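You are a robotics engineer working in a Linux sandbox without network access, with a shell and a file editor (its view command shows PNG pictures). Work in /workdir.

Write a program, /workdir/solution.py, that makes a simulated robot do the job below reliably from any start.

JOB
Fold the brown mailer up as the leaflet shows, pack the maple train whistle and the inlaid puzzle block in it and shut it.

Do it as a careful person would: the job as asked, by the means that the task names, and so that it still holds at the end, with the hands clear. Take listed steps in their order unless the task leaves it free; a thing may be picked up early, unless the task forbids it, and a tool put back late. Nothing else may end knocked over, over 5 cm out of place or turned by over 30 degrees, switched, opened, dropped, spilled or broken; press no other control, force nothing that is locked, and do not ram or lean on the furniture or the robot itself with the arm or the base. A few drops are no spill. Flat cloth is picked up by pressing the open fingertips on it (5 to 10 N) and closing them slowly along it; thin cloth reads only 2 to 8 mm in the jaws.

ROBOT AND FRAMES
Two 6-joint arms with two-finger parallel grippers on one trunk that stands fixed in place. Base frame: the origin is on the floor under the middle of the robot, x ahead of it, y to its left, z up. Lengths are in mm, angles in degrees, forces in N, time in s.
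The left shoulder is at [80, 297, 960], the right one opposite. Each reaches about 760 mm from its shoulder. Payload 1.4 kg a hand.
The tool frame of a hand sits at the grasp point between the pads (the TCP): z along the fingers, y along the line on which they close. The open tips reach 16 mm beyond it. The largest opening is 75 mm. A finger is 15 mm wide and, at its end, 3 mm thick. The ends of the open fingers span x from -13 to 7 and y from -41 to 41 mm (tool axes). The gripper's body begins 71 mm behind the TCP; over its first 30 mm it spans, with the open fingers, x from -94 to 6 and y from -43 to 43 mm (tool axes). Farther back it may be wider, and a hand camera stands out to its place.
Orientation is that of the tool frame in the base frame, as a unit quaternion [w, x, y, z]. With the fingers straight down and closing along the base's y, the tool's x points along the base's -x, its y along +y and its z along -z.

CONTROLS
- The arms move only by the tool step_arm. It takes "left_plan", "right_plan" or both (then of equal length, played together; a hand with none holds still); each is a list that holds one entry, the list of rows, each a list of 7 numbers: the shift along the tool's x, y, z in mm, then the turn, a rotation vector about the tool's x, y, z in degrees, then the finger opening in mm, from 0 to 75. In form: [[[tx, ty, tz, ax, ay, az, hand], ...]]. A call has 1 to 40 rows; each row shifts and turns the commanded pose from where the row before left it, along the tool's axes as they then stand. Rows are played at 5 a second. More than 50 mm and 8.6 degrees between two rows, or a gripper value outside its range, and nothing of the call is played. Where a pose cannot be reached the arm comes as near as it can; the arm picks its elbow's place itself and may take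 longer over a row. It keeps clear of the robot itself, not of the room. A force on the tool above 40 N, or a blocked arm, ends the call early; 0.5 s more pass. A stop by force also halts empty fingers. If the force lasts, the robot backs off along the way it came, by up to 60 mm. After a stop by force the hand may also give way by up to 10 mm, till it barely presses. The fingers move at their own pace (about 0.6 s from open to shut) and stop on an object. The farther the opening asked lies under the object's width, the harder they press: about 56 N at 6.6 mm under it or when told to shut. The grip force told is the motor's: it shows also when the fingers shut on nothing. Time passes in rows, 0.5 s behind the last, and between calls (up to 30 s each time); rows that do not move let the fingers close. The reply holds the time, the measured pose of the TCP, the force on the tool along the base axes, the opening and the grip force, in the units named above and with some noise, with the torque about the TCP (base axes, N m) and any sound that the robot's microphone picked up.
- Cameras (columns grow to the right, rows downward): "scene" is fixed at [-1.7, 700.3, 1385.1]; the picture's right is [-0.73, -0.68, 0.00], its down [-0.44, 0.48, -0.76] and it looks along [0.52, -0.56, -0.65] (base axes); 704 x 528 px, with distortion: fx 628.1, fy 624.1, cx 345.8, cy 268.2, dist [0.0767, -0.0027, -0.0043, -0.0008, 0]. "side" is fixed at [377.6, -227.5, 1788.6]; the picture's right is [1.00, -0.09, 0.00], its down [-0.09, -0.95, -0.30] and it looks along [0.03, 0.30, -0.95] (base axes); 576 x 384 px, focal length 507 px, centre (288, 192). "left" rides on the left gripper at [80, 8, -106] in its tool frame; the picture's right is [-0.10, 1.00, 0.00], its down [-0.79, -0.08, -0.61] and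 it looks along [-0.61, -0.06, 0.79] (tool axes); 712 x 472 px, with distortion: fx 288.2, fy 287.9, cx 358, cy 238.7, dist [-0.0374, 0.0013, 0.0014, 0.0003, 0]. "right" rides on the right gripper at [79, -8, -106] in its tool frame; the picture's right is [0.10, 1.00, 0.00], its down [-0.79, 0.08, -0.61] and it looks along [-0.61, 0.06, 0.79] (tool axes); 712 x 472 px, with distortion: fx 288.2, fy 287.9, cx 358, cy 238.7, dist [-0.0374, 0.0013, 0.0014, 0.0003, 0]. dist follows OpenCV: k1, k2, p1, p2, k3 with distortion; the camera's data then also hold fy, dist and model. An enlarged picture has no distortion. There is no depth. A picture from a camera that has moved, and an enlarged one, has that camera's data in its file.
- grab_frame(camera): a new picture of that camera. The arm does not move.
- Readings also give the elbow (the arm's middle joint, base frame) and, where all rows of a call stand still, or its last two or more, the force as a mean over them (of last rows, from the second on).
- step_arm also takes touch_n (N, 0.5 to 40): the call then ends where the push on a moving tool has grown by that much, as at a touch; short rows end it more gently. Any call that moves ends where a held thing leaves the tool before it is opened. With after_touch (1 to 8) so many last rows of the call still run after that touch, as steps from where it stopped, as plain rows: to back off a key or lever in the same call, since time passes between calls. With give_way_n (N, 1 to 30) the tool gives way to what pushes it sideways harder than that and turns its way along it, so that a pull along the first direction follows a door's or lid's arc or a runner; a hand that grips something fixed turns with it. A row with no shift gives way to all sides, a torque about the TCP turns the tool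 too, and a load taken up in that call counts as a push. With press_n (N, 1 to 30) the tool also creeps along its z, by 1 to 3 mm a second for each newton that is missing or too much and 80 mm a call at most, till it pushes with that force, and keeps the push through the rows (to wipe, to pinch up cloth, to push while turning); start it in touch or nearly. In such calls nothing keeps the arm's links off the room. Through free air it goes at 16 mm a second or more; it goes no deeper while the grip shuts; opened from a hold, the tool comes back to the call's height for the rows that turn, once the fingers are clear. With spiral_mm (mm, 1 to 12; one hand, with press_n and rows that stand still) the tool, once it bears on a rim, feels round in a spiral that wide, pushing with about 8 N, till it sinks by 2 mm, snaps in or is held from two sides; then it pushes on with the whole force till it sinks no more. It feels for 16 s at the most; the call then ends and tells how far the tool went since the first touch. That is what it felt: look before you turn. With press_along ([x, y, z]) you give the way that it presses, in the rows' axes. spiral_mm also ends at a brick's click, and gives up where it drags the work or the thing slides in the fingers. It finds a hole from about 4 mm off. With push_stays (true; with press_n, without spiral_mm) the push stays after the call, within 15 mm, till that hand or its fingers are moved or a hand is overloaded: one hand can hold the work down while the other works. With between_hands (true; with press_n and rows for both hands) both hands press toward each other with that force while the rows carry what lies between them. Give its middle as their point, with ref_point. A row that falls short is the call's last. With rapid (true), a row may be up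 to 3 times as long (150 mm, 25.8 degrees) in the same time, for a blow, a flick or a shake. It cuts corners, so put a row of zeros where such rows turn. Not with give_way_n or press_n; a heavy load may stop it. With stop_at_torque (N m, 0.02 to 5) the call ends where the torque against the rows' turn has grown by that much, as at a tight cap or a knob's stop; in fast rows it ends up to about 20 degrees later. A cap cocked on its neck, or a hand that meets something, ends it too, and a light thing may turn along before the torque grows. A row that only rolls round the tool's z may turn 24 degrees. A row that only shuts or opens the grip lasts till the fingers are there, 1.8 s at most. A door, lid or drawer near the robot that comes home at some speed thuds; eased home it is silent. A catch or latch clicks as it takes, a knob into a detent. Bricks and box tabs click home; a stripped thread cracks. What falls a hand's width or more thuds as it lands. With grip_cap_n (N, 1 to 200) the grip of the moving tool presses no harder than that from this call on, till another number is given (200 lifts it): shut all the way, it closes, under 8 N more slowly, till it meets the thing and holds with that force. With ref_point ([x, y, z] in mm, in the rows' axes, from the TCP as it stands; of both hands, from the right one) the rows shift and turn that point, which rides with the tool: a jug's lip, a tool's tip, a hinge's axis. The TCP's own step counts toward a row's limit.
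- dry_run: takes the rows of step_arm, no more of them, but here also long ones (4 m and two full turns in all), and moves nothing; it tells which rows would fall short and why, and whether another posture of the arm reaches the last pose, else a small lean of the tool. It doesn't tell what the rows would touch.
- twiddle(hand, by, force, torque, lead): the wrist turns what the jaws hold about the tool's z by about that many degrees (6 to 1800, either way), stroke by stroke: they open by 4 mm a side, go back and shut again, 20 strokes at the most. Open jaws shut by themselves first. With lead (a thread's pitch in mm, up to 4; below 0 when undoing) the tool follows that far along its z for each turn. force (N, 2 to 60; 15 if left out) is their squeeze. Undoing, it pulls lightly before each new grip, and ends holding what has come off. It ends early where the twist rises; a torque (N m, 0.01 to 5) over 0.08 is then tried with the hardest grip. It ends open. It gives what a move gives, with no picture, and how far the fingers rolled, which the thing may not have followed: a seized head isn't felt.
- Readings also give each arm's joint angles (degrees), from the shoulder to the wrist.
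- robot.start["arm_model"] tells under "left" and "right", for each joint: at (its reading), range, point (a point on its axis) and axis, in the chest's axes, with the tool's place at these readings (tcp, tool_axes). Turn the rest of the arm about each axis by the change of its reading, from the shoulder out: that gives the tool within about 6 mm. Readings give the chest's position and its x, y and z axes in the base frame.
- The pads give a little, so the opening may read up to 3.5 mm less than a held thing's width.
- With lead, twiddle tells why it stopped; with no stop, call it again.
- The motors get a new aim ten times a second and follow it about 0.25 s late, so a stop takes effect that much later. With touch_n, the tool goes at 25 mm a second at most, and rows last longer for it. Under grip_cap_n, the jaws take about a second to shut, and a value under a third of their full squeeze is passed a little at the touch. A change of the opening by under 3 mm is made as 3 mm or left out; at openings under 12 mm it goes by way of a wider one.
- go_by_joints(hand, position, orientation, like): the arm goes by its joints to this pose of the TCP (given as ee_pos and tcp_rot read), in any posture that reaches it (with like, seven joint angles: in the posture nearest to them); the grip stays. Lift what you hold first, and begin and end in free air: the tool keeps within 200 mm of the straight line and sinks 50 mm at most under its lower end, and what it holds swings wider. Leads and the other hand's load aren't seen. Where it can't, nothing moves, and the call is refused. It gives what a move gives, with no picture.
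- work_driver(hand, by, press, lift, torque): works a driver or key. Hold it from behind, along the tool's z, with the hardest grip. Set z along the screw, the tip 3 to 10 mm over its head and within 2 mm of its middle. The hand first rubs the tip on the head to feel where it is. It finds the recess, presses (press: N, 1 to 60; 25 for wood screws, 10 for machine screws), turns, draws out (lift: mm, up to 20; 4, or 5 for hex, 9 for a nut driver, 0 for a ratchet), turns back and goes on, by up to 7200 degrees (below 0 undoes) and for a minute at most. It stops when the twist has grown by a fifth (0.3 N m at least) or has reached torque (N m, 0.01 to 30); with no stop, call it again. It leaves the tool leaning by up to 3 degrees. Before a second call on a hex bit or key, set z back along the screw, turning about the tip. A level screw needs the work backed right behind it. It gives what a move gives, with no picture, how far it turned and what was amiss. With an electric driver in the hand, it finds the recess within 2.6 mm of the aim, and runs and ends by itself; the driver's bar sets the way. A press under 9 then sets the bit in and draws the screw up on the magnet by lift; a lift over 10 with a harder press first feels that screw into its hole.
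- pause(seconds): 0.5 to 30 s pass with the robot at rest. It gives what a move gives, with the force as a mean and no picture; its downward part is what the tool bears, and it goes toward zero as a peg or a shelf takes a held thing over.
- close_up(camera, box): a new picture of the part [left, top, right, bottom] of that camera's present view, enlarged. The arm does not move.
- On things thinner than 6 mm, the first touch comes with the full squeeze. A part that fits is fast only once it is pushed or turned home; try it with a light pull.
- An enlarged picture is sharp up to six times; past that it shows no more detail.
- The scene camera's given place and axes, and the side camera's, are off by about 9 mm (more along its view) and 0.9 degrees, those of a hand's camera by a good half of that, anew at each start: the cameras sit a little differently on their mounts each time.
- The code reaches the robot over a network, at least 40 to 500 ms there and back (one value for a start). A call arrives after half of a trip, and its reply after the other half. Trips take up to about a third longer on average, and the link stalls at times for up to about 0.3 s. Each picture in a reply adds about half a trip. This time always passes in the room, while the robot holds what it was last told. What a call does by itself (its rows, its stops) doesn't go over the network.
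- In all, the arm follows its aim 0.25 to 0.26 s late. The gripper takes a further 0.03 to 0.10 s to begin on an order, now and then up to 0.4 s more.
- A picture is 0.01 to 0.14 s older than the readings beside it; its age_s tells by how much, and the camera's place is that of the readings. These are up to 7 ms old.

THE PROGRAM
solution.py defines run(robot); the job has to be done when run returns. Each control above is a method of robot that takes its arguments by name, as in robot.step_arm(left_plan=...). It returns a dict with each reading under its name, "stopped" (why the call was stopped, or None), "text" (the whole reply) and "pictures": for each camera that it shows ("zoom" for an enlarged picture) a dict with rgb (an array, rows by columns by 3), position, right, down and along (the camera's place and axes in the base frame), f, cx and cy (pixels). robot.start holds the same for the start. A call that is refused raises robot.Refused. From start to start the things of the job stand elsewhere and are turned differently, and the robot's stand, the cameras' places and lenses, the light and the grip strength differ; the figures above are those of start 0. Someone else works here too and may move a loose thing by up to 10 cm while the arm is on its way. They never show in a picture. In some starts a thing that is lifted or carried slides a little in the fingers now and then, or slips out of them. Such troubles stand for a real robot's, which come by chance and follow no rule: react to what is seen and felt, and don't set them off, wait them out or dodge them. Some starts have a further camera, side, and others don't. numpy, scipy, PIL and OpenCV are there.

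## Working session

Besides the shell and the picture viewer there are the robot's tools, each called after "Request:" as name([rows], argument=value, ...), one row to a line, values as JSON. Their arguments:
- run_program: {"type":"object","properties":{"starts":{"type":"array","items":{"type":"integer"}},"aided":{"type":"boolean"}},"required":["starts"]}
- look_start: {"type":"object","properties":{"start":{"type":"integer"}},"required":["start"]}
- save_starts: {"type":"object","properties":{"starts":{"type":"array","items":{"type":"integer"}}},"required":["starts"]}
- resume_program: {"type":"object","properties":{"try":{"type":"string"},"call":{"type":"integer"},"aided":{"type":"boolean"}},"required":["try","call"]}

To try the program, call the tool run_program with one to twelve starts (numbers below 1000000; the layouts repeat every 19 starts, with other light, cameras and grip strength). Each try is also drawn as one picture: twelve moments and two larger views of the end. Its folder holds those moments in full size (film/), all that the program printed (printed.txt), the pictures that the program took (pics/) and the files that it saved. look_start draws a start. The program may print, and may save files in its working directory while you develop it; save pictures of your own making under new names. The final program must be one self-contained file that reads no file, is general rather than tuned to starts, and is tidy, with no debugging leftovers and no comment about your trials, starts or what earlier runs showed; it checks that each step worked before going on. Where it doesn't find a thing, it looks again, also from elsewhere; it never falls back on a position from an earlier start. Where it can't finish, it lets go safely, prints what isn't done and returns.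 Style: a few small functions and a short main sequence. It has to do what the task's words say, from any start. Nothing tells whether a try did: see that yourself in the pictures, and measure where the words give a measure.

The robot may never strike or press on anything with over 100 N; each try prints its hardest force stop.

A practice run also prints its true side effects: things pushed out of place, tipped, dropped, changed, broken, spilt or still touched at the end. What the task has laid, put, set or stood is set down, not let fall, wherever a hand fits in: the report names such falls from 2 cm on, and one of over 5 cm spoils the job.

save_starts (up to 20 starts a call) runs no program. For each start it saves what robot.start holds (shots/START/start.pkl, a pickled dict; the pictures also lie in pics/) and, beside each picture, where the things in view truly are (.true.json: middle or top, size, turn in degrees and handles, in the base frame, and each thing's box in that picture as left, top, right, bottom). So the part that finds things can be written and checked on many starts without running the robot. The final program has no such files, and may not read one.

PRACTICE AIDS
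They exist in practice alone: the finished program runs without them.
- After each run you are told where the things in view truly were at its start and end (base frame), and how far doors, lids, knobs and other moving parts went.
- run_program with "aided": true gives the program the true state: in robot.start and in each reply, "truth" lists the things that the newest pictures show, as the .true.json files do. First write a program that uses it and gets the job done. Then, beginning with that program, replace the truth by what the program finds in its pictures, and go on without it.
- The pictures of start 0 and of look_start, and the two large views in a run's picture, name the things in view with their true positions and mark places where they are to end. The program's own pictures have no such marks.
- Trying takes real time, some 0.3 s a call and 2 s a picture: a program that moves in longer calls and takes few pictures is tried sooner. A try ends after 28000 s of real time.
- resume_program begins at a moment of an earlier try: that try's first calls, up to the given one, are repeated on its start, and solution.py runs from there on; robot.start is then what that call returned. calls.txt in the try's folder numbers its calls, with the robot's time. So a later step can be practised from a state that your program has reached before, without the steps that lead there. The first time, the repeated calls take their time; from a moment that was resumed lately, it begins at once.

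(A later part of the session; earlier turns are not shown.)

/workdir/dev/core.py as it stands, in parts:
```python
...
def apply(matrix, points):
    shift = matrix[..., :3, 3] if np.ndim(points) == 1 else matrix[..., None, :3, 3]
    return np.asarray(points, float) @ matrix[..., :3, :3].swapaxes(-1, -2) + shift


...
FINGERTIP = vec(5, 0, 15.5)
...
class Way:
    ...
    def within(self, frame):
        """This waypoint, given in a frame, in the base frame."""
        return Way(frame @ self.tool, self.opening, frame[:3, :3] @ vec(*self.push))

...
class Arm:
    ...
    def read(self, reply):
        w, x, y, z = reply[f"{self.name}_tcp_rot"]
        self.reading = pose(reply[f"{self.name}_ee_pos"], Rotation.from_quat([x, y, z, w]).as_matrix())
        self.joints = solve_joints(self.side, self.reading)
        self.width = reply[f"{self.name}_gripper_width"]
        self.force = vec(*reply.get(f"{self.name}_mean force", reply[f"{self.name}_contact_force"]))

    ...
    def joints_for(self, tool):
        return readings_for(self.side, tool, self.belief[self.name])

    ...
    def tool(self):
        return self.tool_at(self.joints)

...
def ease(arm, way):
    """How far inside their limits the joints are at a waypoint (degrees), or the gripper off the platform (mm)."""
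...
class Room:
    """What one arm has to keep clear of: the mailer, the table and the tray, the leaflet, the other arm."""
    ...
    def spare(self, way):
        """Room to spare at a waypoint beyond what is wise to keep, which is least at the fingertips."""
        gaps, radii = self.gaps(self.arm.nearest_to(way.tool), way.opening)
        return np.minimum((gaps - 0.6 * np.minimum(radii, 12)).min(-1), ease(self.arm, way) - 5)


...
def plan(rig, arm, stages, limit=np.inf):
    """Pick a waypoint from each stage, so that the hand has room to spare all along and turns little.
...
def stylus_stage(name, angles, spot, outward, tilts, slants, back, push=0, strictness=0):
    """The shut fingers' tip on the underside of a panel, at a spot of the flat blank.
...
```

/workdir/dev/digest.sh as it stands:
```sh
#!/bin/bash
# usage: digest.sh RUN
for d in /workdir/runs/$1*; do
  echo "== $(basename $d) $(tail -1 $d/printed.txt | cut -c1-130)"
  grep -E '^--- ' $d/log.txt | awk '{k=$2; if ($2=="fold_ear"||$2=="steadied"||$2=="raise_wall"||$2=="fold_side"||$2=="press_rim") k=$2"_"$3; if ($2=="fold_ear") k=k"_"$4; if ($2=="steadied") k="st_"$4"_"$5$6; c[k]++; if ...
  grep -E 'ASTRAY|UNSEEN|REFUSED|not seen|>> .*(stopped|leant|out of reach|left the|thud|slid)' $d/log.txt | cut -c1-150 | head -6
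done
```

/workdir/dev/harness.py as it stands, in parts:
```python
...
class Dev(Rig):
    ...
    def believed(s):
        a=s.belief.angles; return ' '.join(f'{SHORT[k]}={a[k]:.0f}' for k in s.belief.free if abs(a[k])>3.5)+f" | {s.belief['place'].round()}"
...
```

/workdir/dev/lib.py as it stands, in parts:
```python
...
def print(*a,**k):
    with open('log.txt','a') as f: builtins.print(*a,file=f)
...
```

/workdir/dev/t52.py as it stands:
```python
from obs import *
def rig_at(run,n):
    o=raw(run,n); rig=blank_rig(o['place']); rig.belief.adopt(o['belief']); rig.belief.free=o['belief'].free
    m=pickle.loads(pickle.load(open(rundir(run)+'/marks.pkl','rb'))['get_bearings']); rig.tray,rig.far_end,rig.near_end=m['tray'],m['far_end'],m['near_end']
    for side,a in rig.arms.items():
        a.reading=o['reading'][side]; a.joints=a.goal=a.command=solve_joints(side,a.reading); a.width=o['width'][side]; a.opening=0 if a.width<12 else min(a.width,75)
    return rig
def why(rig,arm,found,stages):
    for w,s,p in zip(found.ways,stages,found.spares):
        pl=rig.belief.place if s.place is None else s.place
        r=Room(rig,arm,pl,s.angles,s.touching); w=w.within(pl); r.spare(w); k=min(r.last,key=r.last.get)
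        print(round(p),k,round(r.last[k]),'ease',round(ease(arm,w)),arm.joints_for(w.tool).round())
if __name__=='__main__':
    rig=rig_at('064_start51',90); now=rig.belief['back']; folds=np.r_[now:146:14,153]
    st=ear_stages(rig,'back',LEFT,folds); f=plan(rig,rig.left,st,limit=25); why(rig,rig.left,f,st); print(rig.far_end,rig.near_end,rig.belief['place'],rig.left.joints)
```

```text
truly, at the start (base frame, mm): brown mailer middle [299.0, 222.0, 741.0], turned -95.0 degrees; maple train whistle middle [495.0, -179.0, 752.0], turned 46.0 degrees; brown mailer inside top [303.0, 221.0, 743.0], turned -95.0 degrees; inlaid puzzle block middle [436.0, -115.0, 752.0], turned 39.0 degrees; brown mailer back wall middle [387.0, 213.0, 741.0], turned to -0.0 degrees (shut 90.0, open 0.0); brown mailer front wall middle [211.0, 230.0, 741.0], turned to -0.0 degrees (shut 90.0, open 0.0); brown mailer left outer wall middle [311.0, 349.0, 741.0], turned to -0.0 degrees (shut 90.0, open 0.0); brown mailer left back ear middle [397.0, 334.0, 741.0], turned to 0.0 degrees (shut 90.0, open 0.0); brown mailer right outer wall middle [287.0, 94.0, 741.0], turned to -0.0 degrees (shut 90.0, open 0.0); brown mailer left wall top middle [314.0, 382.0, 741.0], turned to 0.0 degrees (shut 90.0, open 0.0); brown mailer left front ear middle [223.0, 350.0, 741.0], turned to -0.0 degrees (shut 90.0, open 0.0); brown mailer right back ear middle [374.0, 93.0, 741.0], turned to 0.0 degrees (shut 90.0, open 0.0); brown mailer lid middle [473.0, 205.0, 741.0], turned to -0.0 degrees (shut 90.0, open 0.0); brown mailer right front ear middle [200.0, 109.0, 741.0], turned to -0.0 degrees (shut 90.0, open 0.0); brown mailer left inner wall middle [317.0, 414.0, 741.0], turned to 0.0 degrees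 (shut 90.0, open 0.0); brown mailer right wall top middle [283.0, 61.0, 741.0], turned to 0.0 degrees (shut 90.0, open 0.0)
truly, at the end (base frame, mm): brown mailer middle [380.0, 116.0, 741.0], turned -89.0 degrees; maple train whistle middle [413.0, 117.0, 751.0], turned 92.0 degrees; brown mailer inside top [384.0, 116.0, 743.0], turned -89.0 degrees; inlaid puzzle block middle [360.0, 95.0, 751.0], turned 91.0 degrees; brown mailer left wall top middle [377.0, 211.0, 801.0], turned to 89.5 degrees (shut 90.0, open 0.0); brown mailer left front ear middle [344.0, 210.0, 770.0], turned to 89.5 degrees (shut 90.0, open 0.0); brown mailer left outer wall middle [377.0, 215.0, 771.0], turned to 89.5 degrees (shut 90.0, open 0.0); brown mailer left inner wall middle [377.0, 207.0, 772.0], turned to 89.8 degrees (shut 90.0, open 0.0); brown mailer left lid wing middle [378.0, 198.0, 777.0], turned to 103.2 degrees (shut 90.0, open 0.0); brown mailer left back ear middle [409.0, 212.0, 769.0], turned to 89.5 degrees (shut 90.0, open 0.0); brown mailer front wall middle [320.0, 115.0, 771.0], turned to 89.2 degrees (shut 90.0, open 0.0); brown mailer tuck flap middle [323.0, 115.0, 770.0], turned to 88.5 degrees (shut 90.0, open 0.0); brown mailer lid middle [380.0, 116.0, 798.0], turned to 91.0 degrees (shut 90.0, open 0.0)
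truly, parts that move: brown mailer back wall turns from 90 (shut) to 0 (open) degrees: -0 at the start, -0.3 to 147 on the way, 91.3 at the end; brown mailer front wall turns from 90 (shut) to 0 (open) degrees: -0 at the start, -0.7 to 137.3 on the way, 89.2 at the end; brown mailer left outer wall turns from 90 (shut) to 0 (open) degrees: -0 at the start, -0 to 90.5 on the way, 89.5 at the end; brown mailer left back ear turns from 90 (shut) to 0 (open) degrees: 0 at the start, -31.4 to 160.2 on the way, 89.5 at the end; brown mailer right outer wall turns from 90 (shut) to 0 (open) degrees: -0 at the start, -0.1 to 90.5 on the way, 89.5 at the end; brown mailer left wall top turns from 90 (shut) to 0 (open) degrees: 0 at the start, -0.1 to 91.6 on the way, 89.5 at the end; brown mailer left front ear turns from 90 (shut) to 0 (open) degrees: -0 at the start, -35.2 to 161.2 on the way, 89.5 at the end; brown mailer right back ear turns from 90 (shut) to 0 (open) degrees: 0 at the start, -26.4 to 152.9 on the way, 89.5 at the end
DONE lid=91 tuck=88 LW=103 RW=103 | [380. 116.   1.] z741 t0

start 3814: the program ran to its end; ended at 2179 s after 663 calls; force stops 0; side effects: none; picture: runs/080_start3814/film.png
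truly, at the start (base frame, mm): brown mailer middle [303.0, 160.0, 741.0], turned -83.0 degrees; maple train whistle middle [448.0, -312.0, 752.0], turned -37.0 degrees; brown mailer inside top [307.0, 161.0, 743.0], turned -83.0 degrees; inlaid puzzle block middle [504.0, -246.0, 752.0], turned -44.0 degrees; brown mailer right front ear middle [230.0, 30.0, 741.0], turned to -0.0 degrees (shut 90.0, open 0.0); brown mailer right outer wall middle [318.0, 33.0, 741.0], turned to -0.0 degrees (shut 90.0, open 0.0); order tray middle [477.0, -278.0, 746.0], turned -40.0 degrees; brown mailer right wall top middle [322.0, 0.0, 741.0], turned to 0.0 degrees (shut 90.0, open 0.0); brown mailer front wall middle [215.0, 150.0, 741.0], turned to -0.0 degrees (shut 90.0, open 0.0); brown mailer right inner wall middle [325.0, -32.0, 741.0], turned to 0.0 degrees (shut 90.0, open 0.0); brown mailer right back ear middle [404.0, 50.0, 741.0], turned to 0.0 degrees (shut 90.0, open 0.0); brown mailer back wall middle [391.0, 171.0, 741.0], turned to -0.0 degrees (shut 90.0, open 0.0); brown mailer left front ear middle [202.0, 270.0, 741.0], turned to -0.0 degrees (shut 90.0, open 0.0); brown mailer left outer wall middle [288.0, 287.0, 741.0], turned to -0.0 degrees (shut 90.0, open 0.0); brown mailer right lid wing middle [491.0, 73.0, 741.0], turned to 0.0 degrees (shut 90.0, open 0.0); brown mailer lid middle [477.0, 181.0, 741.0], turned to -0.0 degrees (shut 90.0, open 0.0)
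truly, at the end (base frame, mm): brown mailer middle [375.0, 72.0, 741.0], turned -90.0 degrees; maple train whistle middle [409.0, 68.0, 751.0], turned 90.0 degrees; brown mailer inside top [379.0, 72.0, 743.0], turned -90.0 degrees; inlaid puzzle block middle [358.0, 48.0, 751.0], turned 91.0 degrees; brown mailer left wall top middle [376.0, 168.0, 801.0], turned to 90.4 degrees (shut 90.0, open 0.0); brown mailer left front ear middle [342.0, 168.0, 770.0], turned to 89.5 degrees (shut 90.0, open 0.0); brown mailer left outer wall middle [376.0, 171.0, 771.0], turned to 89.5 degrees (shut 90.0, open 0.0); brown mailer left inner wall middle [375.0, 164.0, 771.0], turned to 88.9 degrees (shut 90.0, open 0.0); brown mailer left lid wing middle [376.0, 154.0, 777.0], turned to 103.2 degrees (shut 90.0, open 0.0); brown mailer left back ear middle [408.0, 167.0, 769.0], turned to 89.5 degrees (shut 90.0, open 0.0); order tray middle [486.0, -267.0, 746.0], turned -40.0 degrees
truly, parts that move: brown mailer right front ear turns from 90 (shut) to 0 (open) degrees: -0 at the start, -4.6 to 156.1 on the way, 89.5 at the end; brown mailer right outer wall turns from 90 (shut) to 0 (open) degrees: -0 at the start, -0.4 to 90.5 on the way, 89.5 at the end; brown mailer right wall top turns from 90 (shut) to 0 (open) degrees: 0 at the start, 0 to 94 on the way, 91.9 at the end; brown mailer front wall turns from 90 (shut) to 0 (open) degrees: -0 at the start, -0.5 to 137.9 on the way, 89.2 at the end; brown mailer right inner wall turns from 90 (shut) to 0 (open) degrees: 0 at the start, 0 to 112.2 on the way, 87.4 at the end; brown mailer right back ear turns from 90 (shut) to 0 (open) degrees: 0 at the start, -25.3 to 153.6 on the way, 89.5 at the end; brown mailer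 back wall turns from 90 (shut) to 0 (open) degrees: -0 at the start, -0.4 to 146.6 on the way, 91.2 at the end; brown mailer left front ear turns from 90 (shut) to 0 (open) degrees: -0 at the start, -34.6 to 156.1 on the way, 89.5 at the end
DONE lid=91 tuck=88 LW=103 RW=103 | [375.  72.   0.] z741 t0

start 3815: the program ran to its end; ended at 2320 s after 676 calls; force stops 0; side effects: none; picture: runs/080_start3815/film.png
truly, at the start (base frame, mm): brown mailer middle [418.0, 30.0, 741.0], turned -86.0 degrees; maple train whistle middle [463.0, -294.0, 752.0], turned 124.0 degrees; brown mailer inside top [422.0, 31.0, 743.0], turned -86.0 degrees; inlaid puzzle block middle [389.0, -339.0, 752.0], turned 117.0 degrees; brown mailer front wall middle [330.0, 24.0, 741.0], turned to 0.0 degrees (shut 90.0, open 0.0); brown mailer left front ear middle [323.0, 145.0, 741.0], turned to -0.0 degrees (shut 90.0, open 0.0); brown mailer left outer wall middle [409.0, 158.0, 741.0], turned to -0.0 degrees (shut 90.0, open 0.0); brown mailer left wall top middle [407.0, 191.0, 741.0], turned to 0.0 degrees (shut 90.0, open 0.0); brown mailer right front ear middle [339.0, -96.0, 741.0], turned to -0.0 degrees (shut 90.0, open 0.0); brown mailer left inner wall middle [405.0, 223.0, 741.0], turned to 0.0 degrees (shut 90.0, open 0.0); brown mailer back wall middle [507.0, 37.0, 741.0], turned to -0.0 degrees (shut 90.0, open 0.0); brown mailer left back ear middle [497.0, 157.0, 741.0], turned to 0.0 degrees (shut 90.0, open 0.0); brown mailer right outer wall middle [427.0, -97.0, 741.0], turned to -0.0 degrees (shut 90.0, open 0.0); brown mailer right wall top middle [429.0, -130.0, 741.0], turned to 0.0 degrees (shut 90.0, open 0.0); brown mailer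 right back ear middle [513.0, -84.0, 741.0], turned to 0.0 degrees (shut 90.0, open 0.0); brown mailer right inner wall middle [431.0, -162.0, 741.0], turned to 0.0 degrees (shut 90.0, open 0.0)
truly, at the end (base frame, mm): brown mailer middle [390.0, 71.0, 741.0], turned -89.0 degrees; maple train whistle middle [428.0, 65.0, 751.0], turned -89.0 degrees; brown mailer inside top [394.0, 71.0, 743.0], turned -89.0 degrees; inlaid puzzle block middle [375.0, 37.0, 751.0], turned -90.0 degrees; order tray middle [434.0, -311.0, 746.0], turned 121.0 degrees; brown mailer left wall top middle [389.0, 167.0, 801.0], turned to 90.2 degrees (shut 90.0, open 0.0); brown mailer left front ear middle [355.0, 166.0, 770.0], turned to 89.5 degrees (shut 90.0, open 0.0); brown mailer left outer wall middle [389.0, 170.0, 771.0], turned to 89.5 degrees (shut 90.0, open 0.0); brown mailer left inner wall middle [389.0, 163.0, 771.0], turned to 89.1 degrees (shut 90.0, open 0.0); brown mailer left lid wing middle [389.0, 153.0, 777.0], turned to 103.2 degrees (shut 90.0, open 0.0); brown mailer left back ear middle [421.0, 167.0, 769.0], turned to 89.5 degrees (shut 90.0, open 0.0)
truly, parts that move: brown mailer front wall turns from 90 (shut) to 0 (open) degrees: 0 at the start, -0.6 to 137 on the way, 89.2 at the end; brown mailer left front ear turns from 90 (shut) to 0 (open) degrees: -0 at the start, -33.7 to 155 on the way, 89.5 at the end; brown mailer left outer wall turns from 90 (shut) to 0 (open) degrees: -0 at the start, -0 to 90.5 on the way, 89.5 at the end; brown mailer left wall top turns from 90 (shut) to 0 (open) degrees: 0 at the start, 0 to 92.3 on the way, 90.2 at the end; brown mailer right front ear turns from 90 (shut) to 0 (open) degrees: -0 at the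 start, -3.3 to 151.9 on the way, 89.5 at the end; brown mailer left inner wall turns from 90 (shut) to 0 (open) degrees: 0 at the start, 0 to 112.1 on the way, 89.1 at the end; brown mailer back wall turns from 90 (shut) to 0 (open) degrees: -0 at the start, -0.3 to 147.8 on the way, 91.2 at the end; brown mailer left back ear turns from 90 (shut) to 0 (open) degrees: 0 at the start, -32.1 to 156 on the way, 89.5 at the end
DONE lid=91 tuck=88 LW=103 RW=103 | [390.  71.   1.] z741 t0
```

```bash
cd /workdir; dev/digest.sh 080
```

```text
== 080_start3801 DONE lid=91 tuck=88 LW=103 RW=103 | [379.  68.   0.] z741 t0
raise_wall_back=6 raise_wall_front=4 drag=3 take_hold=4 pack=2 st_bend_leftwing=2 st_bend_rightwing=3 st_close_lid_=3 
== 080_start3802 DONE lid=91 tuck=88 LW=103 RW=103 | [380.  76.   0.] z741 t0
raise_wall_back=4 raise_wall_front=4 drag=3 take_hold=4 pack=2 st_bend_leftwing=2 st_bend_rightwing=3 st_close_lid_=3 
== 080_start3803 DONE lid=91 tuck=88 LW=103 RW=103 | [384. 107.   1.] z741 t0
raise_wall_back=5 raise_wall_front=3 drag=3 take_hold=4 pack=2 st_bend_leftwing=2 st_bend_rightwing=3 st_close_lid_=3 
== 080_start3804 DONE lid=91 tuck=88 LW=103 RW=103 | [386. 114.   3.] z741 t0
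raise_wall_back=5 raise_wall_front=4 drag=3 take_hold=4 fold_ear_right_back=2 pack=2 st_bend_leftwing=2 st_bend_rightwing=3 st_close_lid_=3 
== 080_start3806 DONE lid=91 tuck=89 LW=103 RW=103 | [365.  81.   1.] z741 t0
raise_wall_back=5 raise_wall_front=3 drag=3 take_hold=4 pack=2 st_bend_leftwing=4 st_bend_rightwing=3 st_close_lid_=3 
[539] !! ASTRAY glance 52.0 281.0 
[546] !! ASTRAY glance 48.0 271.0 
== 080_start3807 DONE lid=91 tuck=88 LW=103 RW=103 | [392.  84.  -1.] z741 t0
raise_wall_back=5 raise_wall_front=4 drag=3 take_hold=4 pack=2 st_bend_leftwing=2 st_bend_rightwing=3 st_close_lid_=3 
   >> 674 stopped in row 3 (left hand): the force on the tool passed its limit at 40 N (the readings are from after the stop); the commanded pose is n
== 080_start3809 DONE lid=91 tuck=88 LW=103 RW=103 | [370.  72.   3.] z741 t0
raise_wall_back=5 raise_wall_front=3 drag=3 take_hold=4 pack=2 st_bend_leftwing=2 st_bend_rightwing=3 st_close_lid_=3 
== 080_start3811 DONE lid=91 tuck=88 LW=103 RW=103 | [378.  80.  -2.] z741 t0
raise_wall_back=5 raise_wall_front=4 drag=3 take_hold=4 pack=3 st_bend_leftwing=2 st_bend_rightwing=3 st_close_lid_=3 
[466] !! ASTRAY glance 16.0 147.0 
== 080_start3812 DONE lid=91 tuck=88 LW=103 RW=103 | [372.  84.   3.] z741 t0
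raise_wall_back=6 raise_wall_front=4 drag=3 take_hold=4 pack=2 st_bend_leftwing=2 st_bend_rightwing=3 st_close_lid_=3 
   >> 704 stopped in row 3 (left hand): the force on the tool passed its limit at 40 N (the readings are from after the stop); the commanded pose is n
== 080_start3813 DONE lid=91 tuck=88 LW=103 RW=103 | [380. 116.   1.] z741 t0
raise_wall_back=5 raise_wall_front=3 drag=3 take_hold=4 pack=2 st_bend_leftwing=2 st_bend_rightwing=3 st_close_lid_=3 
   >> 650 stopped in row 5 (left hand): the held thing left the tool; the commanded pose is now the measured one
== 080_start3814 DONE lid=91 tuck=88 LW=103 RW=103 | [375.  72.   0.] z741 t0
raise_wall_back=5 raise_wall_front=3 drag=3 take_hold=4 pack=2 st_bend_leftwing=2 st_bend_rightwing=3 st_close_lid_=3 
   >> 645 stopped in row 5 (left hand): the held thing left the tool; the commanded pose is now the measured one
== 080_start3815 DONE lid=91 tuck=88 LW=103 RW=103 | [390.  71.   1.] z741 t0
raise_wall_back=5 raise_wall_front=3 drag=3 take_hold=4 pack=2 st_bend_leftwing=2 st_bend_rightwing=3 st_close_lid_=3 
```

```bash
cd /workdir; for s in 3807 3813; do sed -n '/MARK close/,$p' runs/080_start$s/log.txt | sed -E 's/ LW=10[0-9] RW=10[0-9]//' | cut -c1-150 | grep -v -E 'roll|away|unrolled'; done; grep -E '^67[2-6] ' runs/080_start3807/trace.txt | grep ' l goal' | cut -c1-240;  grep -E '^70[3-5] ' runs/080_start3812/trace.txt | grep ' l goal' | cut -c1-240
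```

```text
MARK close 637 t=2324 tuck=46 LW=104 RW=172 | [393.  64.   1.] z741 t0 10:22
plan steadied close_lid left 22 cost 6.9
[639] glance 58/111 [ 0.6 -0.1  0.1] 
[651] vee l[ 41.9   0.8 156.9] F[5 0 7] w40/1 r[ 56.6 -56.7 118.2] F[-2 -2  1] w6/23 tuck=116 LW=103 RW=172 | [395.  66.   1.] z741 t0
[653] crease tuck 117
back up 154.92977534616938
!! hands gap 658 (1, 44)
!! hands gap 660 (1, 0)
!! hands gap 661 (1, 0)
!! hands gap 662 (1, 0)
!! hands gap 663 (1, 0)
[665] close l[ 15.8   8.3 142.8] F[2 0 7] w38/4 r[ 76.9 -13.3  66.6] F[ 0 -2  5] w0/44 lid=19 tuck=116 | [397.  75.   6.] z741 t0
[666] close l[  7.9   7.6 136.6] F[1 0 8] w38/6 r[ 76.6 -13.1  66.7] F[ 0 -2  5] w0/44 lid=25 tuck=116 | [397.  75.   6.] z741 t0
[667] close l[ -1.9   7.  125.8] F[0 0 7] w38/6 r[ 76.3 -13.   66.8] F[ 3 -2  5] w0/45 lid=35 tuck=116 | [398.  75.   6.] z741 t0
[668] close l[ -8.7   7.2 116.1] F[-2  0  7] w38/5 r[ 75.5 -13.   67.1] F[ 2 -3  6] w0/45 lid=43 tuck=116 | [398.  75.   6.] z741 t0
[669] close l[-14.9   6.3 103.4] F[-2  0  6] w38/5 r[ 75.  -12.7  67.3] F[ 2 -3  6] w0/45 lid=54 tuck=116 | [398.  75.   6.] z741 t0
[670] close l[-17.9   6.8  90.5] F[-3  1  5] w38/5 r[ 74.5 -12.7  67.3] F[ 4 -3  6] w0/44 lid=64 tuck=116 | [400.  76.   5.] z741 t0
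[671] close l[-16.6  10.7  75.9] F[-4  1  5] w38/3 r[ 74.  -12.8  67.1] F[ 4 -3  6] w0/45 lid=73 tuck=116 | [405.  80.   1.] z741 t0
[672] close l[-35.2  -1.1  79.5] F[-1  1  2] w50/0 r[ 74.7 -10.8  64.9] F[1 0 2] w0/44 lid=74 tuck=101 | [400.  79.   2.] z741 t0
[673] close l[-37.6  -0.8  72.7] F[-1  1  2] w50/0 r[ 74.5 -10.9  64.5] F[0 0 2] w0/44 lid=82 tuck=97 | [400.  79.   2.] z741 t0
   >> 674 stopped in row 3 (left hand): the force on the tool passed its limit at 40 N (the readings are from after the stop); the commanded pose is n
[675] close l[-41.    2.6  59. ] F[ 2 -1  8] w50/0 r[69.  -7.6 58.4] F[-2 -2  2] w0/44 lid=91 tuck=88 | [398.  80.   1.] z741 t0
[676] close l[-45.9   1.4 120.7] F[ 0  0 -2] w50/0 r[66.2 -6.7 57.7] F[-2 -1  1] w0/45 lid=91 tuck=88 | [393.  84.   0.] z741 t0
resync left [ 0.4 -0.4 -0.3  0.2  0.4  0.2]
resync right [-0.2 -0.6  0.  -0.2 -0.2 -0. ]
[688] t=2452 seen 0.61 lid=92 tuck=83 | [387.  86.  -1.] 
MARK shut_lid 688 t=2452 lid=91 tuck=88 | [392.  84.  -1.] z741 t0 10:23
DONE lid=91 tuck=88 | [392.  84.  -1.] z741 t0
MARK close 619 t=2236 tuck=45 LW=104 RW=172 | [388. 109.   3.] z741 t0 10:21
plan steadied close_lid left 22 cost 3.3
[621] glance 85/118 [ 0.6 -0.   0.3] !! off [ 4.3 -4.4  0.3] 
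[633] vee l[ 36.9   1.8 158.2] F[ 5 -1  7] w39/1 r[ 56.9 -56.4 118.9] F[-1 -1  1] w6/19 lid=3 tuck=116 LW=103 RW=172 | [390. 112.   3.] z741 t0
[635] crease tuck 117
back up 0.8264639725417825
[645] close l[ 14.    3.3 145. ] F[ 3 -1  5] w39/2 r[ 64.9 -15.3  40.7] F[-2 -1  0] w0/45 lid=17 tuck=116 | [390. 113.   3.] z741 t0
[646] close l[  5.6   3.3 139. ] F[ 1 -1  7] w39/3 r[ 64.  -14.3  43.6] F[-2 -1  0] w0/45 lid=24 tuck=116 | [390. 113.   3.] z741 t0
[647] close l[ -1.6   3.7 132.4] F[-1 -1  8] w40/5 r[ 62.9 -13.1  40.9] F[1 0 0] w0/45 lid=30 tuck=116 | [390. 113.   3.] z741 t0
[648] close l[-10.5   4.7 121.6] F[-2  0  7] w40/5 r[ 62.6 -12.9  40.9] F[ 0 -1  0] w0/45 lid=39 tuck=116 | [390. 113.   3.] z741 t0
[649] close l[-18.4   4.8 108.7] F[-2  0  7] w40/5 r[ 62.3 -12.5  40.7] F[ 6  1 -1] w0/45 lid=49 tuck=116 | [390. 113.   3.] z741 t0
   >> 650 stopped in row 5 (left hand): the held thing left the tool; the commanded pose is now the measured one
[651] close l[-24.2   4.6  89.3] F[-7  2  7] w39/5 r[ 62.6 -14.9  46.9] F[ 1 -1  0] w0/46 lid=64 tuck=116 | [391. 113.   3.] z741 t0
[652] close l[-24.2   4.9  77.9] F[-7  1  6] w39/4 r[ 64.3 -14.1  48.1] F[ 1 -1  0] w0/46 lid=72 tuck=116 | [393. 112.   2.] z741 t0
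[653] close l[-30.6  -0.6  83.4] F[-1  2  3] w50/1 r[ 67.  -16.4  47.6] F[-2 -1  0] w0/45 lid=70 tuck=102 | [392. 111.   1.] z741 t0
[654] close l[-34.9  -0.1  75.5] F[-1  1  2] w50/0 r[ 67.  -16.4  47.6] F[-2 -1  0] w0/45 lid=80 tuck=98 | [391. 111.   2.] z741 t0
[655] close l[-43.1   3.2  60.5] F[ 0  0 14] w50/0 r[ 65.5 -16.9  44.2] F[ 1  0 -1] w0/46 lid=91 tuck=88 | [385. 114.   1.] z741 t0
[656] close l[-41.5  -0.9 122.4] F[ 1  0 -1] w50/0 r[ 65.5 -16.8  44.3] F[ 2  1 -1] w0/45 lid=91 tuck=88 | [380. 116.   1.] z741 t0
resync left [ 0.1 -0.4 -0.  -0.1  0.1  0.1]
resync right [ 0.   0.3 -0.3  0.3  0.1  0.1]
[668] t=2355 seen 0.70 lid=92 tuck=83 | [378. 109.   1.] !! off [ 4.2 -1.3  0.6] 
MARK shut_lid 668 t=2355 lid=91 tuck=88 | [380. 116.   1.] z741 t0 10:22
DONE lid=91 tuck=88 | [380. 116.   1.] z741 t0
672 ['steadied', 'close_lid'] l goal [ 35.2  16.6 122.7  17.9  70.3 -50.8] cmd [-0.2  1.2 -0.5  2.  -0.3  0.5] got [-0.1  0.8 -0.6 -1.   0.8 -0.2] real [ 0.  -0.  -0.   0.   0.1  0. ] F [-1.  1.  2.] T [0.03, -0.13, -0.02] w50
673 ['steadied', 'close_lid'] l goal [ 33.   21.6 115.6  26.8  65.2 -51.2] cmd [-0.2  1.5 -0.3  1.9  0.1 -0.1] got [-0.   0.8 -0.2 -1.5  1.  -0.1] real [-0.1 -0.  -0.   0.2 -0.  -0. ] F [-1.  1.  2.] T [0.02, -0.12, 0.04] w50
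674 ['steadied', 'close_lid'] l goal [ 33.1  23.1 117.1  23.7  65.3 -51.1] cmd [-0.2  3.7  1.5  2.8  2.2 -0.1] got [-0.3  0.9 -1.1  0.1  0.9 -0.8] real [-0.  -0.  -0.  -0.1  0.1  0.1] F [ 1. -0. -0.] T [-0.03, -0.03, 0.04] w50
675 ['move', 'move'] l goal [ 33.1  23.1 117.1  23.7  65.3 -51.1] cmd [0.1 2.5 1.5 2.9 2.1 0.2] got [-0.2  0.8 -0.5 -0.2  1.2 -0.7] real [-0.1 -0.1  0.1 -0.  -0.1  0.1] F [ 2. -1.  8.] T [-0.03, -0.26, -0.01] w50
676 ['steadied', 'close_lid'] l goal [ 33.1  16.5 110.6  36.8  65.3 -51.1] cmd [ 0.1 -0.5 -1.   0.8 -0.2  0.3] got [-0.2  0.6 -0.6  0.6  0.2  0.4] real [ 0. -0.  0.  0. -0.  0.] F [ 0.  0. -2.] T [0.01, -0.07, -0.01] w50
703 ['steadied', 'close_lid'] l goal [ 35.3  16.7 121.7  18.4  67.4 -49.6] cmd [0.3 0.9 1.5 1.3 0.1 0.2] got [-0.1 -0.3  1.  -1.1  1.1 -0.3] real [ 0.  -0.   0.  -0.   0.   0.1] F [-1.  1.  2.] T [0.06, -0.07, -0.02] w50
704 ['steadied', 'close_lid'] l goal [ 35.5  18.3 123.3  15.1  67.5 -49.4] cmd [0.3 3.1 3.5 3.6 1.9 0.4] got [-0.3 -0.2  0.2  0.6  1.2 -0.5] real [-0.  -0.   0.  -0.   0.   0.1] F [ 0. -0.  0.] T [-0.03, -0.03, -0.01] w50
705 ['move', 'move'] l goal [ 35.5  18.3 123.3  15.1  67.5 -49.4] cmd [0.5 3.  3.2 3.6 1.9 0.8] got [ 0.3 -0.2  1.2 -0.1  1.5 -0. ] real [-0.  -0.  -0.1  0.2 -0.1 -0. ] F [ 0.  2. 13.] T [0.05, -0.32, 0.05] w50
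```

```bash
cd /workdir/dev; grep -H 'back up' ../runs/080*/log.txt | sed -E 's/.*start([0-9]+).*back up ([0-9]+\.[0-9]).*/\1 \2/' | tr '\n' ';'; cat > t77.py <<'EOF'
from t52 import *
import core
def explain(rig,arm,found,stages):
    for w,s in zip(found.ways,stages):
        pl=rig.belief.place if s.place is None else s.place
        r=Room(rig,arm,pl,s.angles,s.touching); W=w.within(pl); p=r.spare(W); k=min(r.last,key=r.last.get)
        print('  ',round(p),k,round(r.last[k]),'ease',round(ease(arm,W)),arm.joints_for(W.tool).round(),apply(w.tool,FINGERTIP).round(),w.tool[:3,2])
if __name__=='__main__':
  for run in sorted(glob.glob('/workdir/runs/080*')):
    L=open(run+'/log.txt').read(); m=re.search(r'\[(\d+)\] crease tuck.*\n(?:.*\n)*?back up ([\d.]+)',L)
    if float(m[2])<2: continue
    rig=rig_at(os.path.basename(run),int(m[1])); arm=rig.right; rig.belief['right wing']=104; rig.belief['tuck']=116
    st=[stylus_stage("back", rig.belief.angles, (104, arm.side * 15), arm.side * Y, (10, 20, 30, 40),(25, 35, 45, 55), b) for b in (50,0)]
    f=plan(rig,arm,st); print(run[-4:],m[2][:5],round(f.cost),rig.believed()); explain(rig,arm,f,st)
EOF
python3 t77.py
```

```text
3801 0.7;3802 0.7;3803 0.7;3804 0.7;3806 0.7;3807 154.9;3809 0.8;3811 0.7;3812 0.7;3813 0.8;3814 1.3;3815 0.7;3807 154.9 160 tuck=116 LW=103 RW=104 | [388.  66.   1.]
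   -7 lid -7 ease 12 [ 25.  66.  42.  64.  44. -34.] [ 73. -50.  81.] [-0.2  0.7 -0.7]
   -15 lid -15 ease 23 [ 24.  64.  67.  28.  26. -27.] [ 64. -15.  46.] [-0.2  0.9 -0.4]
```

```bash
cd /workdir/dev; cat > t78.py <<'EOF'
from t77 import *
rig=rig_at('080_start3807',653); arm=rig.right; rig.belief['right wing']=104; rig.belief['tuck']=116
print(rig.far_end,rig.near_end)
def go(tilts,slants,y=15,r=104):
    st=[stylus_stage("back", rig.belief.angles, (r, arm.side * y), arm.side * Y, tilts,slants, b) for b in (50,0)]
    f=plan(rig,arm,st); print(tilts,slants,y,r,round(f.cost,1)); explain(rig,arm,f,st)
go((10,20,30,40),(25,35,45,55))
go((5,10,15,20,25,30,40),(5,15,25,35,45,55,65))
go((5,10,15,20,25,30,40),(5,15,25,35,45,55,65),40)
for fe in (570,585,600):
    rig.far_end=fe; print(fe); go((10,20,30,40),(25,35,45,55))
EOF
python3 t78.py; sed -n '/MARK placed/,/^\[56[0-9]\]/p' ../runs/080_start3806/log.txt | cut -c1-150 | head -30; sed -n '/^--- pack/,/^\[48[0-9]\]/p' ../runs/080_start3811/log.txt | cut -c1-130 | head -24
```

```text
554.6057729367099 138.68387307000097
(10, 20, 30, 40) (25, 35, 45, 55) 15 104 159.7
   -7 lid -7 ease 12 [ 25.  66.  42.  64.  44. -34.] [ 73. -50.  81.] [-0.2  0.7 -0.7]
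   -15 lid -15 ease 23 [ 24.  64.  67.  28.  26. -27.] [ 64. -15.  46.] [-0.2  0.9 -0.4]
(5, 10, 15, 20, 25, 30, 40) (5, 15, 25, 35, 45, 55, 65) 15 104 41.1
   0 leaflet 0 ease 24 [ 19.  55.  78.  24.  27. -28.] [ 70. -60.  68.] [-0.1  0.9 -0.4]
   -11 lid -11 ease 18 [22. 63. 80. -6. 21.  5.] [ 66. -15.  46.] [-0.1  1.  -0.3]
(5, 10, 15, 20, 25, 30, 40) (5, 15, 25, 35, 45, 55, 65) 40 104 24.7
   4 lid 6 ease 9 [ 16.  53.  81.  40.  45. 108.] [ 74. -75.  82.] [-0.1  0.7 -0.7]
   -9 lid -9 ease 2 [ 19.  61.  84.  21.  36. 115.] [ 71. -40.  46.] [-0.1  0.8 -0.6]
570
(10, 20, 30, 40) (25, 35, 45, 55) 15 104 70.8
   2 lid 2 ease 11 [ 19.  61.  67.  51.  43. 106.] [ 78. -50.  81.] [-0.2  0.7 -0.7]
   -13 right outer -13 ease 5 [ 21.  66.  73.  32.  34. 112.] [ 69. -15.  46.] [-0.2  0.8 -0.6]
585
(10, 20, 30, 40) (25, 35, 45, 55) 15 104 11.4
   2 leaflet 2 ease 19 [ 21.  66.  49.  56.  34. -23.] [ 73. -55.  75.] [-0.2  0.8 -0.6]
   -6 leaflet -6 ease -1 [26. 80. 29. 63. 44. 12.] [ 64. -15.  46.] [-0.2  0.7 -0.7]
600
(10, 20, 30, 40) (25, 35, 45, 55) 15 104 2.1
   6 leaflet 6 ease 14 [20. 70. 45. 58. 34. -9.] [ 73. -55.  75.] [-0.2  0.8 -0.6]
   -1 lid -1 ease 15 [24. 74. 45. 48. 35. 12.] [ 64. -15.  46.] [-0.2  0.8 -0.6]
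MARK placed 526 t=1765  | [388.  67.   1.] z741 t0 10:16
--- steadied left bend left wing 120
plan steadied pinch right 3 cost 0.3
[528] glance 126/177 [0.2 0.6 1.3] 
[533] shut r[ 57.2 -66.1 104.5] F[-1 -1  1] w2/56  | [387.  68.   0.] z742 t0
[537] t=1798 seen 0.71  | [381.  71.   1.] 
--- steadied left bend left wing 120
plan bend pinch left 9 cost 5.1
[539] !! ASTRAY glance 52.0 281.0 
[544] t=1829 seen 0.70  | [381.  71.   1.] 
--- steadied left bend left wing 120
plan bend pinch left 9 cost 5.2
[546] !! ASTRAY glance 48.0 271.0 
[551] t=1860 seen 0.70  | [381.  72.   1.] 
--- steadied left bend left wing 120
plan bend pinch left 9 cost 5.1
[553] glance 73/277 [0. 0. 0.] 
[558] shut l[ 59.9 111.  128.2] F[1 1 0] w2/56  | [386.  70.   1.] z742 t0
[559] bend l[ 38.1  77.7 130.5] F[-2  1  1] w2/56 r[ 57.4 -66.6 104.5] F[-1  0  1] w2/56 LW=119 | [383.  70.   1.] z742 t0
[563] away l[-13.7  99.3 161. ] F[ 2  0 -1] w32/0 LW=71 | [383.  70.   1.] z741 t0
--- pack whistle
[455] spot whistle 0.97 [ 388.6 -300.2] 17
[459] spot whistle 0.99 [ 389.1 -299.6] 17
item [0.7 0.4 0.  0.  0.  0.1] 0.9915705
[462] around r[ 185.9 -313.4    4.8] F[0 0 4] w54/0  | [376.  71. -29.] z741 t0
[463] grip r[ 187.1 -315.2    4.7] F[0 0 5] w31/57  | [376.  71. -29.] z741 t0
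plan insist pack right 1 cost 11.3
[466] !! ASTRAY glance 16.0 147.0 
[468] laid r[ 190.7 -315.2    5.1] F[-1  0  2] w31/57  | [376.  71. -29.] z741 t0
[478] t=1588 seen 0.66  | [378.  64. -30.] 
--- pack whistle
[480] spot whistle 0.99 [ 392.1 -300.6] 17
--- pack puzzle block
[512] spot puzzle block 0.97 [ 417.2 -383.4] 11
[516] spot puzzle block 0.94 [ 414.7 -382.5] 11
item [-2.3  1.3  0.   0.   0.   0. ] 0.9358625
[520] around r[ 251.9 -371.9    4.2] F[1 0 2] w70/0  | [377.  70. -29.] z741 t0
[521] grip r[ 251.6 -372.4    4.1] F[-2 -1  2] w47/57  | [377.  70. -29.] z741 t0
plan insist pack right 1 cost 9.1
[525] glance 56/138 [ 1.7  1.6 -0.2] 
[529] laid r[-18.  -24.1   6.1] F[0 1 2] w47/57  | [377.  70. -29.] z741 t0
[532] spot puzzle block 0.74 [349.4  50.4] 59
[541] t=1756 seen 0.66  | [379.  65. -30.] 
MARK pack_items 541 t=1756  | [377.  70. -29.] z741 t0 10:16
```

```bash
cd /workdir; ls; ls dev; cat src/j_lid.py
```

```text
dev
my
pics
runs
shots
solution.py
src
src_ctx10
src_ctx11
src_ctx12
src_ctx13
src_ctx14
src_ctx6
src_ctx7
src_ctx8
src_ctx9
start0
__pycache__
all43.sh
build.py
core.py
devrun.py
digest.sh
dry.py
dw.sh
ed.py
exp.py
expry.py
final.py
geo.py
grid.py
harness.py
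harness_ctx9.py
last.sh
layouts.py
lib.py
lint.py
log.txt
model.py
mont.py
obs.py
plan.py
submitted_079.py
t1.py
t10.py
t11.py
t12.py
t13.py
t14.py
t15.py
t16.py
t17.py
t18.py
t19.py
t2.py
t20.py
t21.py
t22.py
t23.py
t24.py
t25.py
t26.py
t27.py
t28.py
t29.py
t3.py
t30.py
t31.py
t32.py
t33.py
t34.py
t35.py
t36.py
t37.py
t38.py
t39.py
t4.py
t40.py
t41.py
t42.py
t43.py
t44.py
t45.py
t46.py
t47.py
t48.py
t49.py
t5.py
t50.py
t51.py
t52.py
t53.py
t54.py
t6.py
t60.py
t61.py
t7.py
t70.py
t71.py
t72.py
t73.py
t74.py
t75.py
t76.py
t77.py
t78.py
t8.py
t9.py
top.py
vis0.py
walls.sh
# ---------------------------------------------------------------- the lid

BENT = 35               # a flap that stands at more than this has been folded
CAGE = 39.0             # the opening at which the fingertips keep the tuck folded while they ride on its corner
TUCKED = 116.0          # here the tuck meets the wings; folded no farther, it springs back against the front wall


def crease_frame(name, angles):
    """A frame on a panel's crease that rides with its parent: x toward the unfolded panel, z the way that it folds."""
    panel = PANELS[name]
    return panel_pose(panel.parent, angles) @ pose(panel.hinge, axes_from(Z, np.cross(Z, panel.axis)))


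def rolling_stages(rig, name, tilt, flip, along, radius, moment, farthest):
    """One fingertip bends a flap of the lid on over, while the other comes round behind the lid."""
    fingers = -between(X, Y, tilt)
    rotation, crease = axes_from(fingers, flip[:, None] * np.cross(Z, fingers)), crease_frame(name, rig.belief.angles)
    start = rig.belief[name]

    def stage(fold, back=0, press=0):
        outward = between(-Z, X, fold)
        tips = radius * between(X, Z, fold) + 2 * outward + np.outer(along, Y) - back * fingers
        opening = radius * cos_sin(max(fold, 90))[1] + np.interp(fold, (90, 150, 175), (18, 6, -2))
        ways = touch(tips, rotation, opening, flip, -press * outward).within(crease)
        touching = (name, "lid") if fold > 100 else (name,)
        return Stage(ways, {name: np.clip(fold, start, 175)}, touching, (tilt / 60) ** 2, np.arange(len(tilt)))

    folds = np.linspace(start, farthest, 8)
    presses = moment / radius * np.minimum(0.25 + 0.4 * np.arange(8), 1) * (folds < 150)
    return [stage(start - 25, 25), stage(start - 25), *map(stage, folds, 0 * folds, presses)]


def roll(rig, arm, ways):
    """Go through the waypoints that roll a flap over, with the other hand braced against them."""
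    holder = rig.other(arm)
    held = holder.way
    for way in ways:
        braced = replace(held, push=-way.push, at=apply(inverse(held.tool) @ way.tool, FINGERTIP))
        rig.move({arm: [way], holder: [braced]}, pace=10)
    rig.st("roll", arm, holder)


def flatten_plan(rig, arm):
    tilt, flip, along = grid(range(-40, 41, 10), (1, -1), -arm.side * vec(178, 190))
    return plan(rig, arm, rolling_stages(rig, f"{arm.name} wing", tilt, flip, along, 32, 110, 176))


def flatten(rig, arm):
    """Fold a wing flat onto the lid and keep both squeezed."""
    roll(rig, arm, approach(rig, flatten_plan(rig, arm))[1:])
    rig.call("pause", seconds=25)
    rig.belief.expect({f"{arm.name} wing": 172}, 3)


def unroll(rig, arm):
    """Open the fingers that squeeze a wing, so that it springs back clear of them."""
    held, lid = Way(arm.tool, 0), rig.belief.place @ panel_pose("lid", rig.belief.angles)
    inward = np.sign(held.tool[:3, 1] @ lid[:3, 2]) * held.tool[:3, 1]
    for opening, shift in ((25, 3), (50, 14), (75, 26)):
        rig.move({arm: [replace(held.shifted(shift * inward), opening=opening)]}, pace=6, rest=2)
    rig.move({arm: [arm.way.shifted(-back * held.tool[:3, 2]) for back in (35, 70)]}, pace=8)
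    rig.belief.expect({f"{arm.name} wing": 104})
    rig.st("unrolled", arm)


def release(rig, arm):
    """Let go of the mailer, whether the fingers squeeze a wing onto the lid or pinch a single panel."""
    if arm.width > 4:
        unroll(rig, arm)
    else:
        let_go(rig, arm, back=85)


def back_up(rig, arm):
    """Set the shut fingers behind the back wall, so that the mailer cannot slide away from the other hand."""
    def stage(back):
        return stylus_stage("back", rig.belief.angles, (104, arm.side * 15), arm.side * Y, (10, 20, 30, 40),
                            (25, 35, 45, 55), back)

    found = plan(rig, arm, [stage(50), stage(0)])
    log("back up", found.cost)
    near, there = (way.within(rig.belief.place) for way in found.ways)
    travel(rig, arm, near)
    rig.settle(arm)
    rig.move({arm: [there]}, pace=8)
    return near


def close_plan(rig, arm):
    """The fingers roll the tuck over and ride on its corner with the lid, till it is inside the front wall."""
    tilt, flip, along = grid(range(-30, 31, 10), (1, -1), (-25, 0, 25))

    def stage(lid, lag, opening, tip, finger, press, prop=0, up=0):
        fingers = -between(X, Y, tilt) @ turn(Y, lag).T
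        rotation = axes_from(fingers, flip[:, None] * np.cross(turn(Y, lag) @ Z, fingers))
        angles = {**rig.belief.angles, "lid": lid, "tuck": 100}
        ways = touch(tip + np.outer(along, Y), rotation, opening, finger * flip, (-prop, 0, press))
        ways = ways.within(pose(up * Z) @ crease_frame("tuck", angles))
        return Stage(ways, angles, ("tuck", "lid"), (along / 40) ** 2, np.arange(len(tilt)))

    def riding(lid, lag):
        radius = ((CAGE + 2) * cos_sin(lag)[0] - 2.9) / cos_sin(TUCKED)[1]
        tip = radius * between(X, Z, TUCKED) + 2 * between(-Z, X, TUCKED)
        return stage(lid, lag, CAGE, tip, 1, 2, np.interp(lid, (0, 40), (7.5, 9.5)))

    lids, on_lid = np.linspace(rig.belief["lid"], 72, 8), vec(-36, 0, -1.5)
    return plan(rig, arm, [*rolling_stages(rig, "tuck", tilt, flip, along, 34, 200, TUCKED),
                           *map(riding, lids, np.interp(lids, (0, 30, 72), (0, 22, 42))),
                           stage(74, 66, 50, on_lid, -1, 2), stage(80, 80, 50, on_lid, -1, 3),
                           stage(90, 90, 50, on_lid, -1, 12), stage(90, 90, 50, on_lid, -1, 0, up=60)])


def close_lid(rig, arm):
    rig.mark("close")
    ways, holder = approach(rig, close_plan(rig, arm)), rig.other(arm)
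    roll(rig, arm, ways[1:10])
    rig.move({arm: [ways[10]], holder: [replace(holder.way, push=(0, 0, 0))]}, pace=8, rest=3)
    rig.st("vee", arm, holder)
    if rig.crease("tuck", TUCKED) < 95:
        let_go(rig, arm, back=70)
        raise Astray
    unroll(rig, holder)
    away = back_up(rig, holder)
    behind = holder.way
    for way in ways[11:]:
        rig.move({arm: [way], holder: [replace(behind, push=way.push * (-0.6, -0.6, 0))]}, pace=8, rest=2)
        rig.st("close", arm, holder)
    rig.move({holder: [away]}, pace=15)
    rig.belief.expect({"lid": 90, "tuck": 90})


def steadied(rig, arm, step, *arguments):
    """The next move toward a step of one hand's, for which the other hand has to hold the lid."""
    holder = rig.other(arm)
    if not holder.holds and rig.belief[f"{holder.name} wing"] < BENT:
        pinch(rig, clamp_plan(rig, holder))
    elif not holder.holds:
        flatten(rig, holder)
    elif arm.holds:
        release(rig, arm)
    else:
        step(rig, arm, *arguments)


def bend_flaps(rig):
    move_to(rig, 383, 65, 0)
    rig.mark("placed")
    for arm, name, farthest in ((rig.left, "left wing", 120), (rig.right, "right wing", 120), (rig.right, "tuck", 82)):
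        insist(rig, f"the lid's {name} does not stay bent", lambda: rig.belief[name] > BENT,
               steadied, arm, bend, name, farthest, tries=7)


def shut_lid(rig):
    insist(rig, "the lid is not shut", lambda: rig.belief["lid"] > 84, steadied, rig.left, close_lid, tries=6)
```

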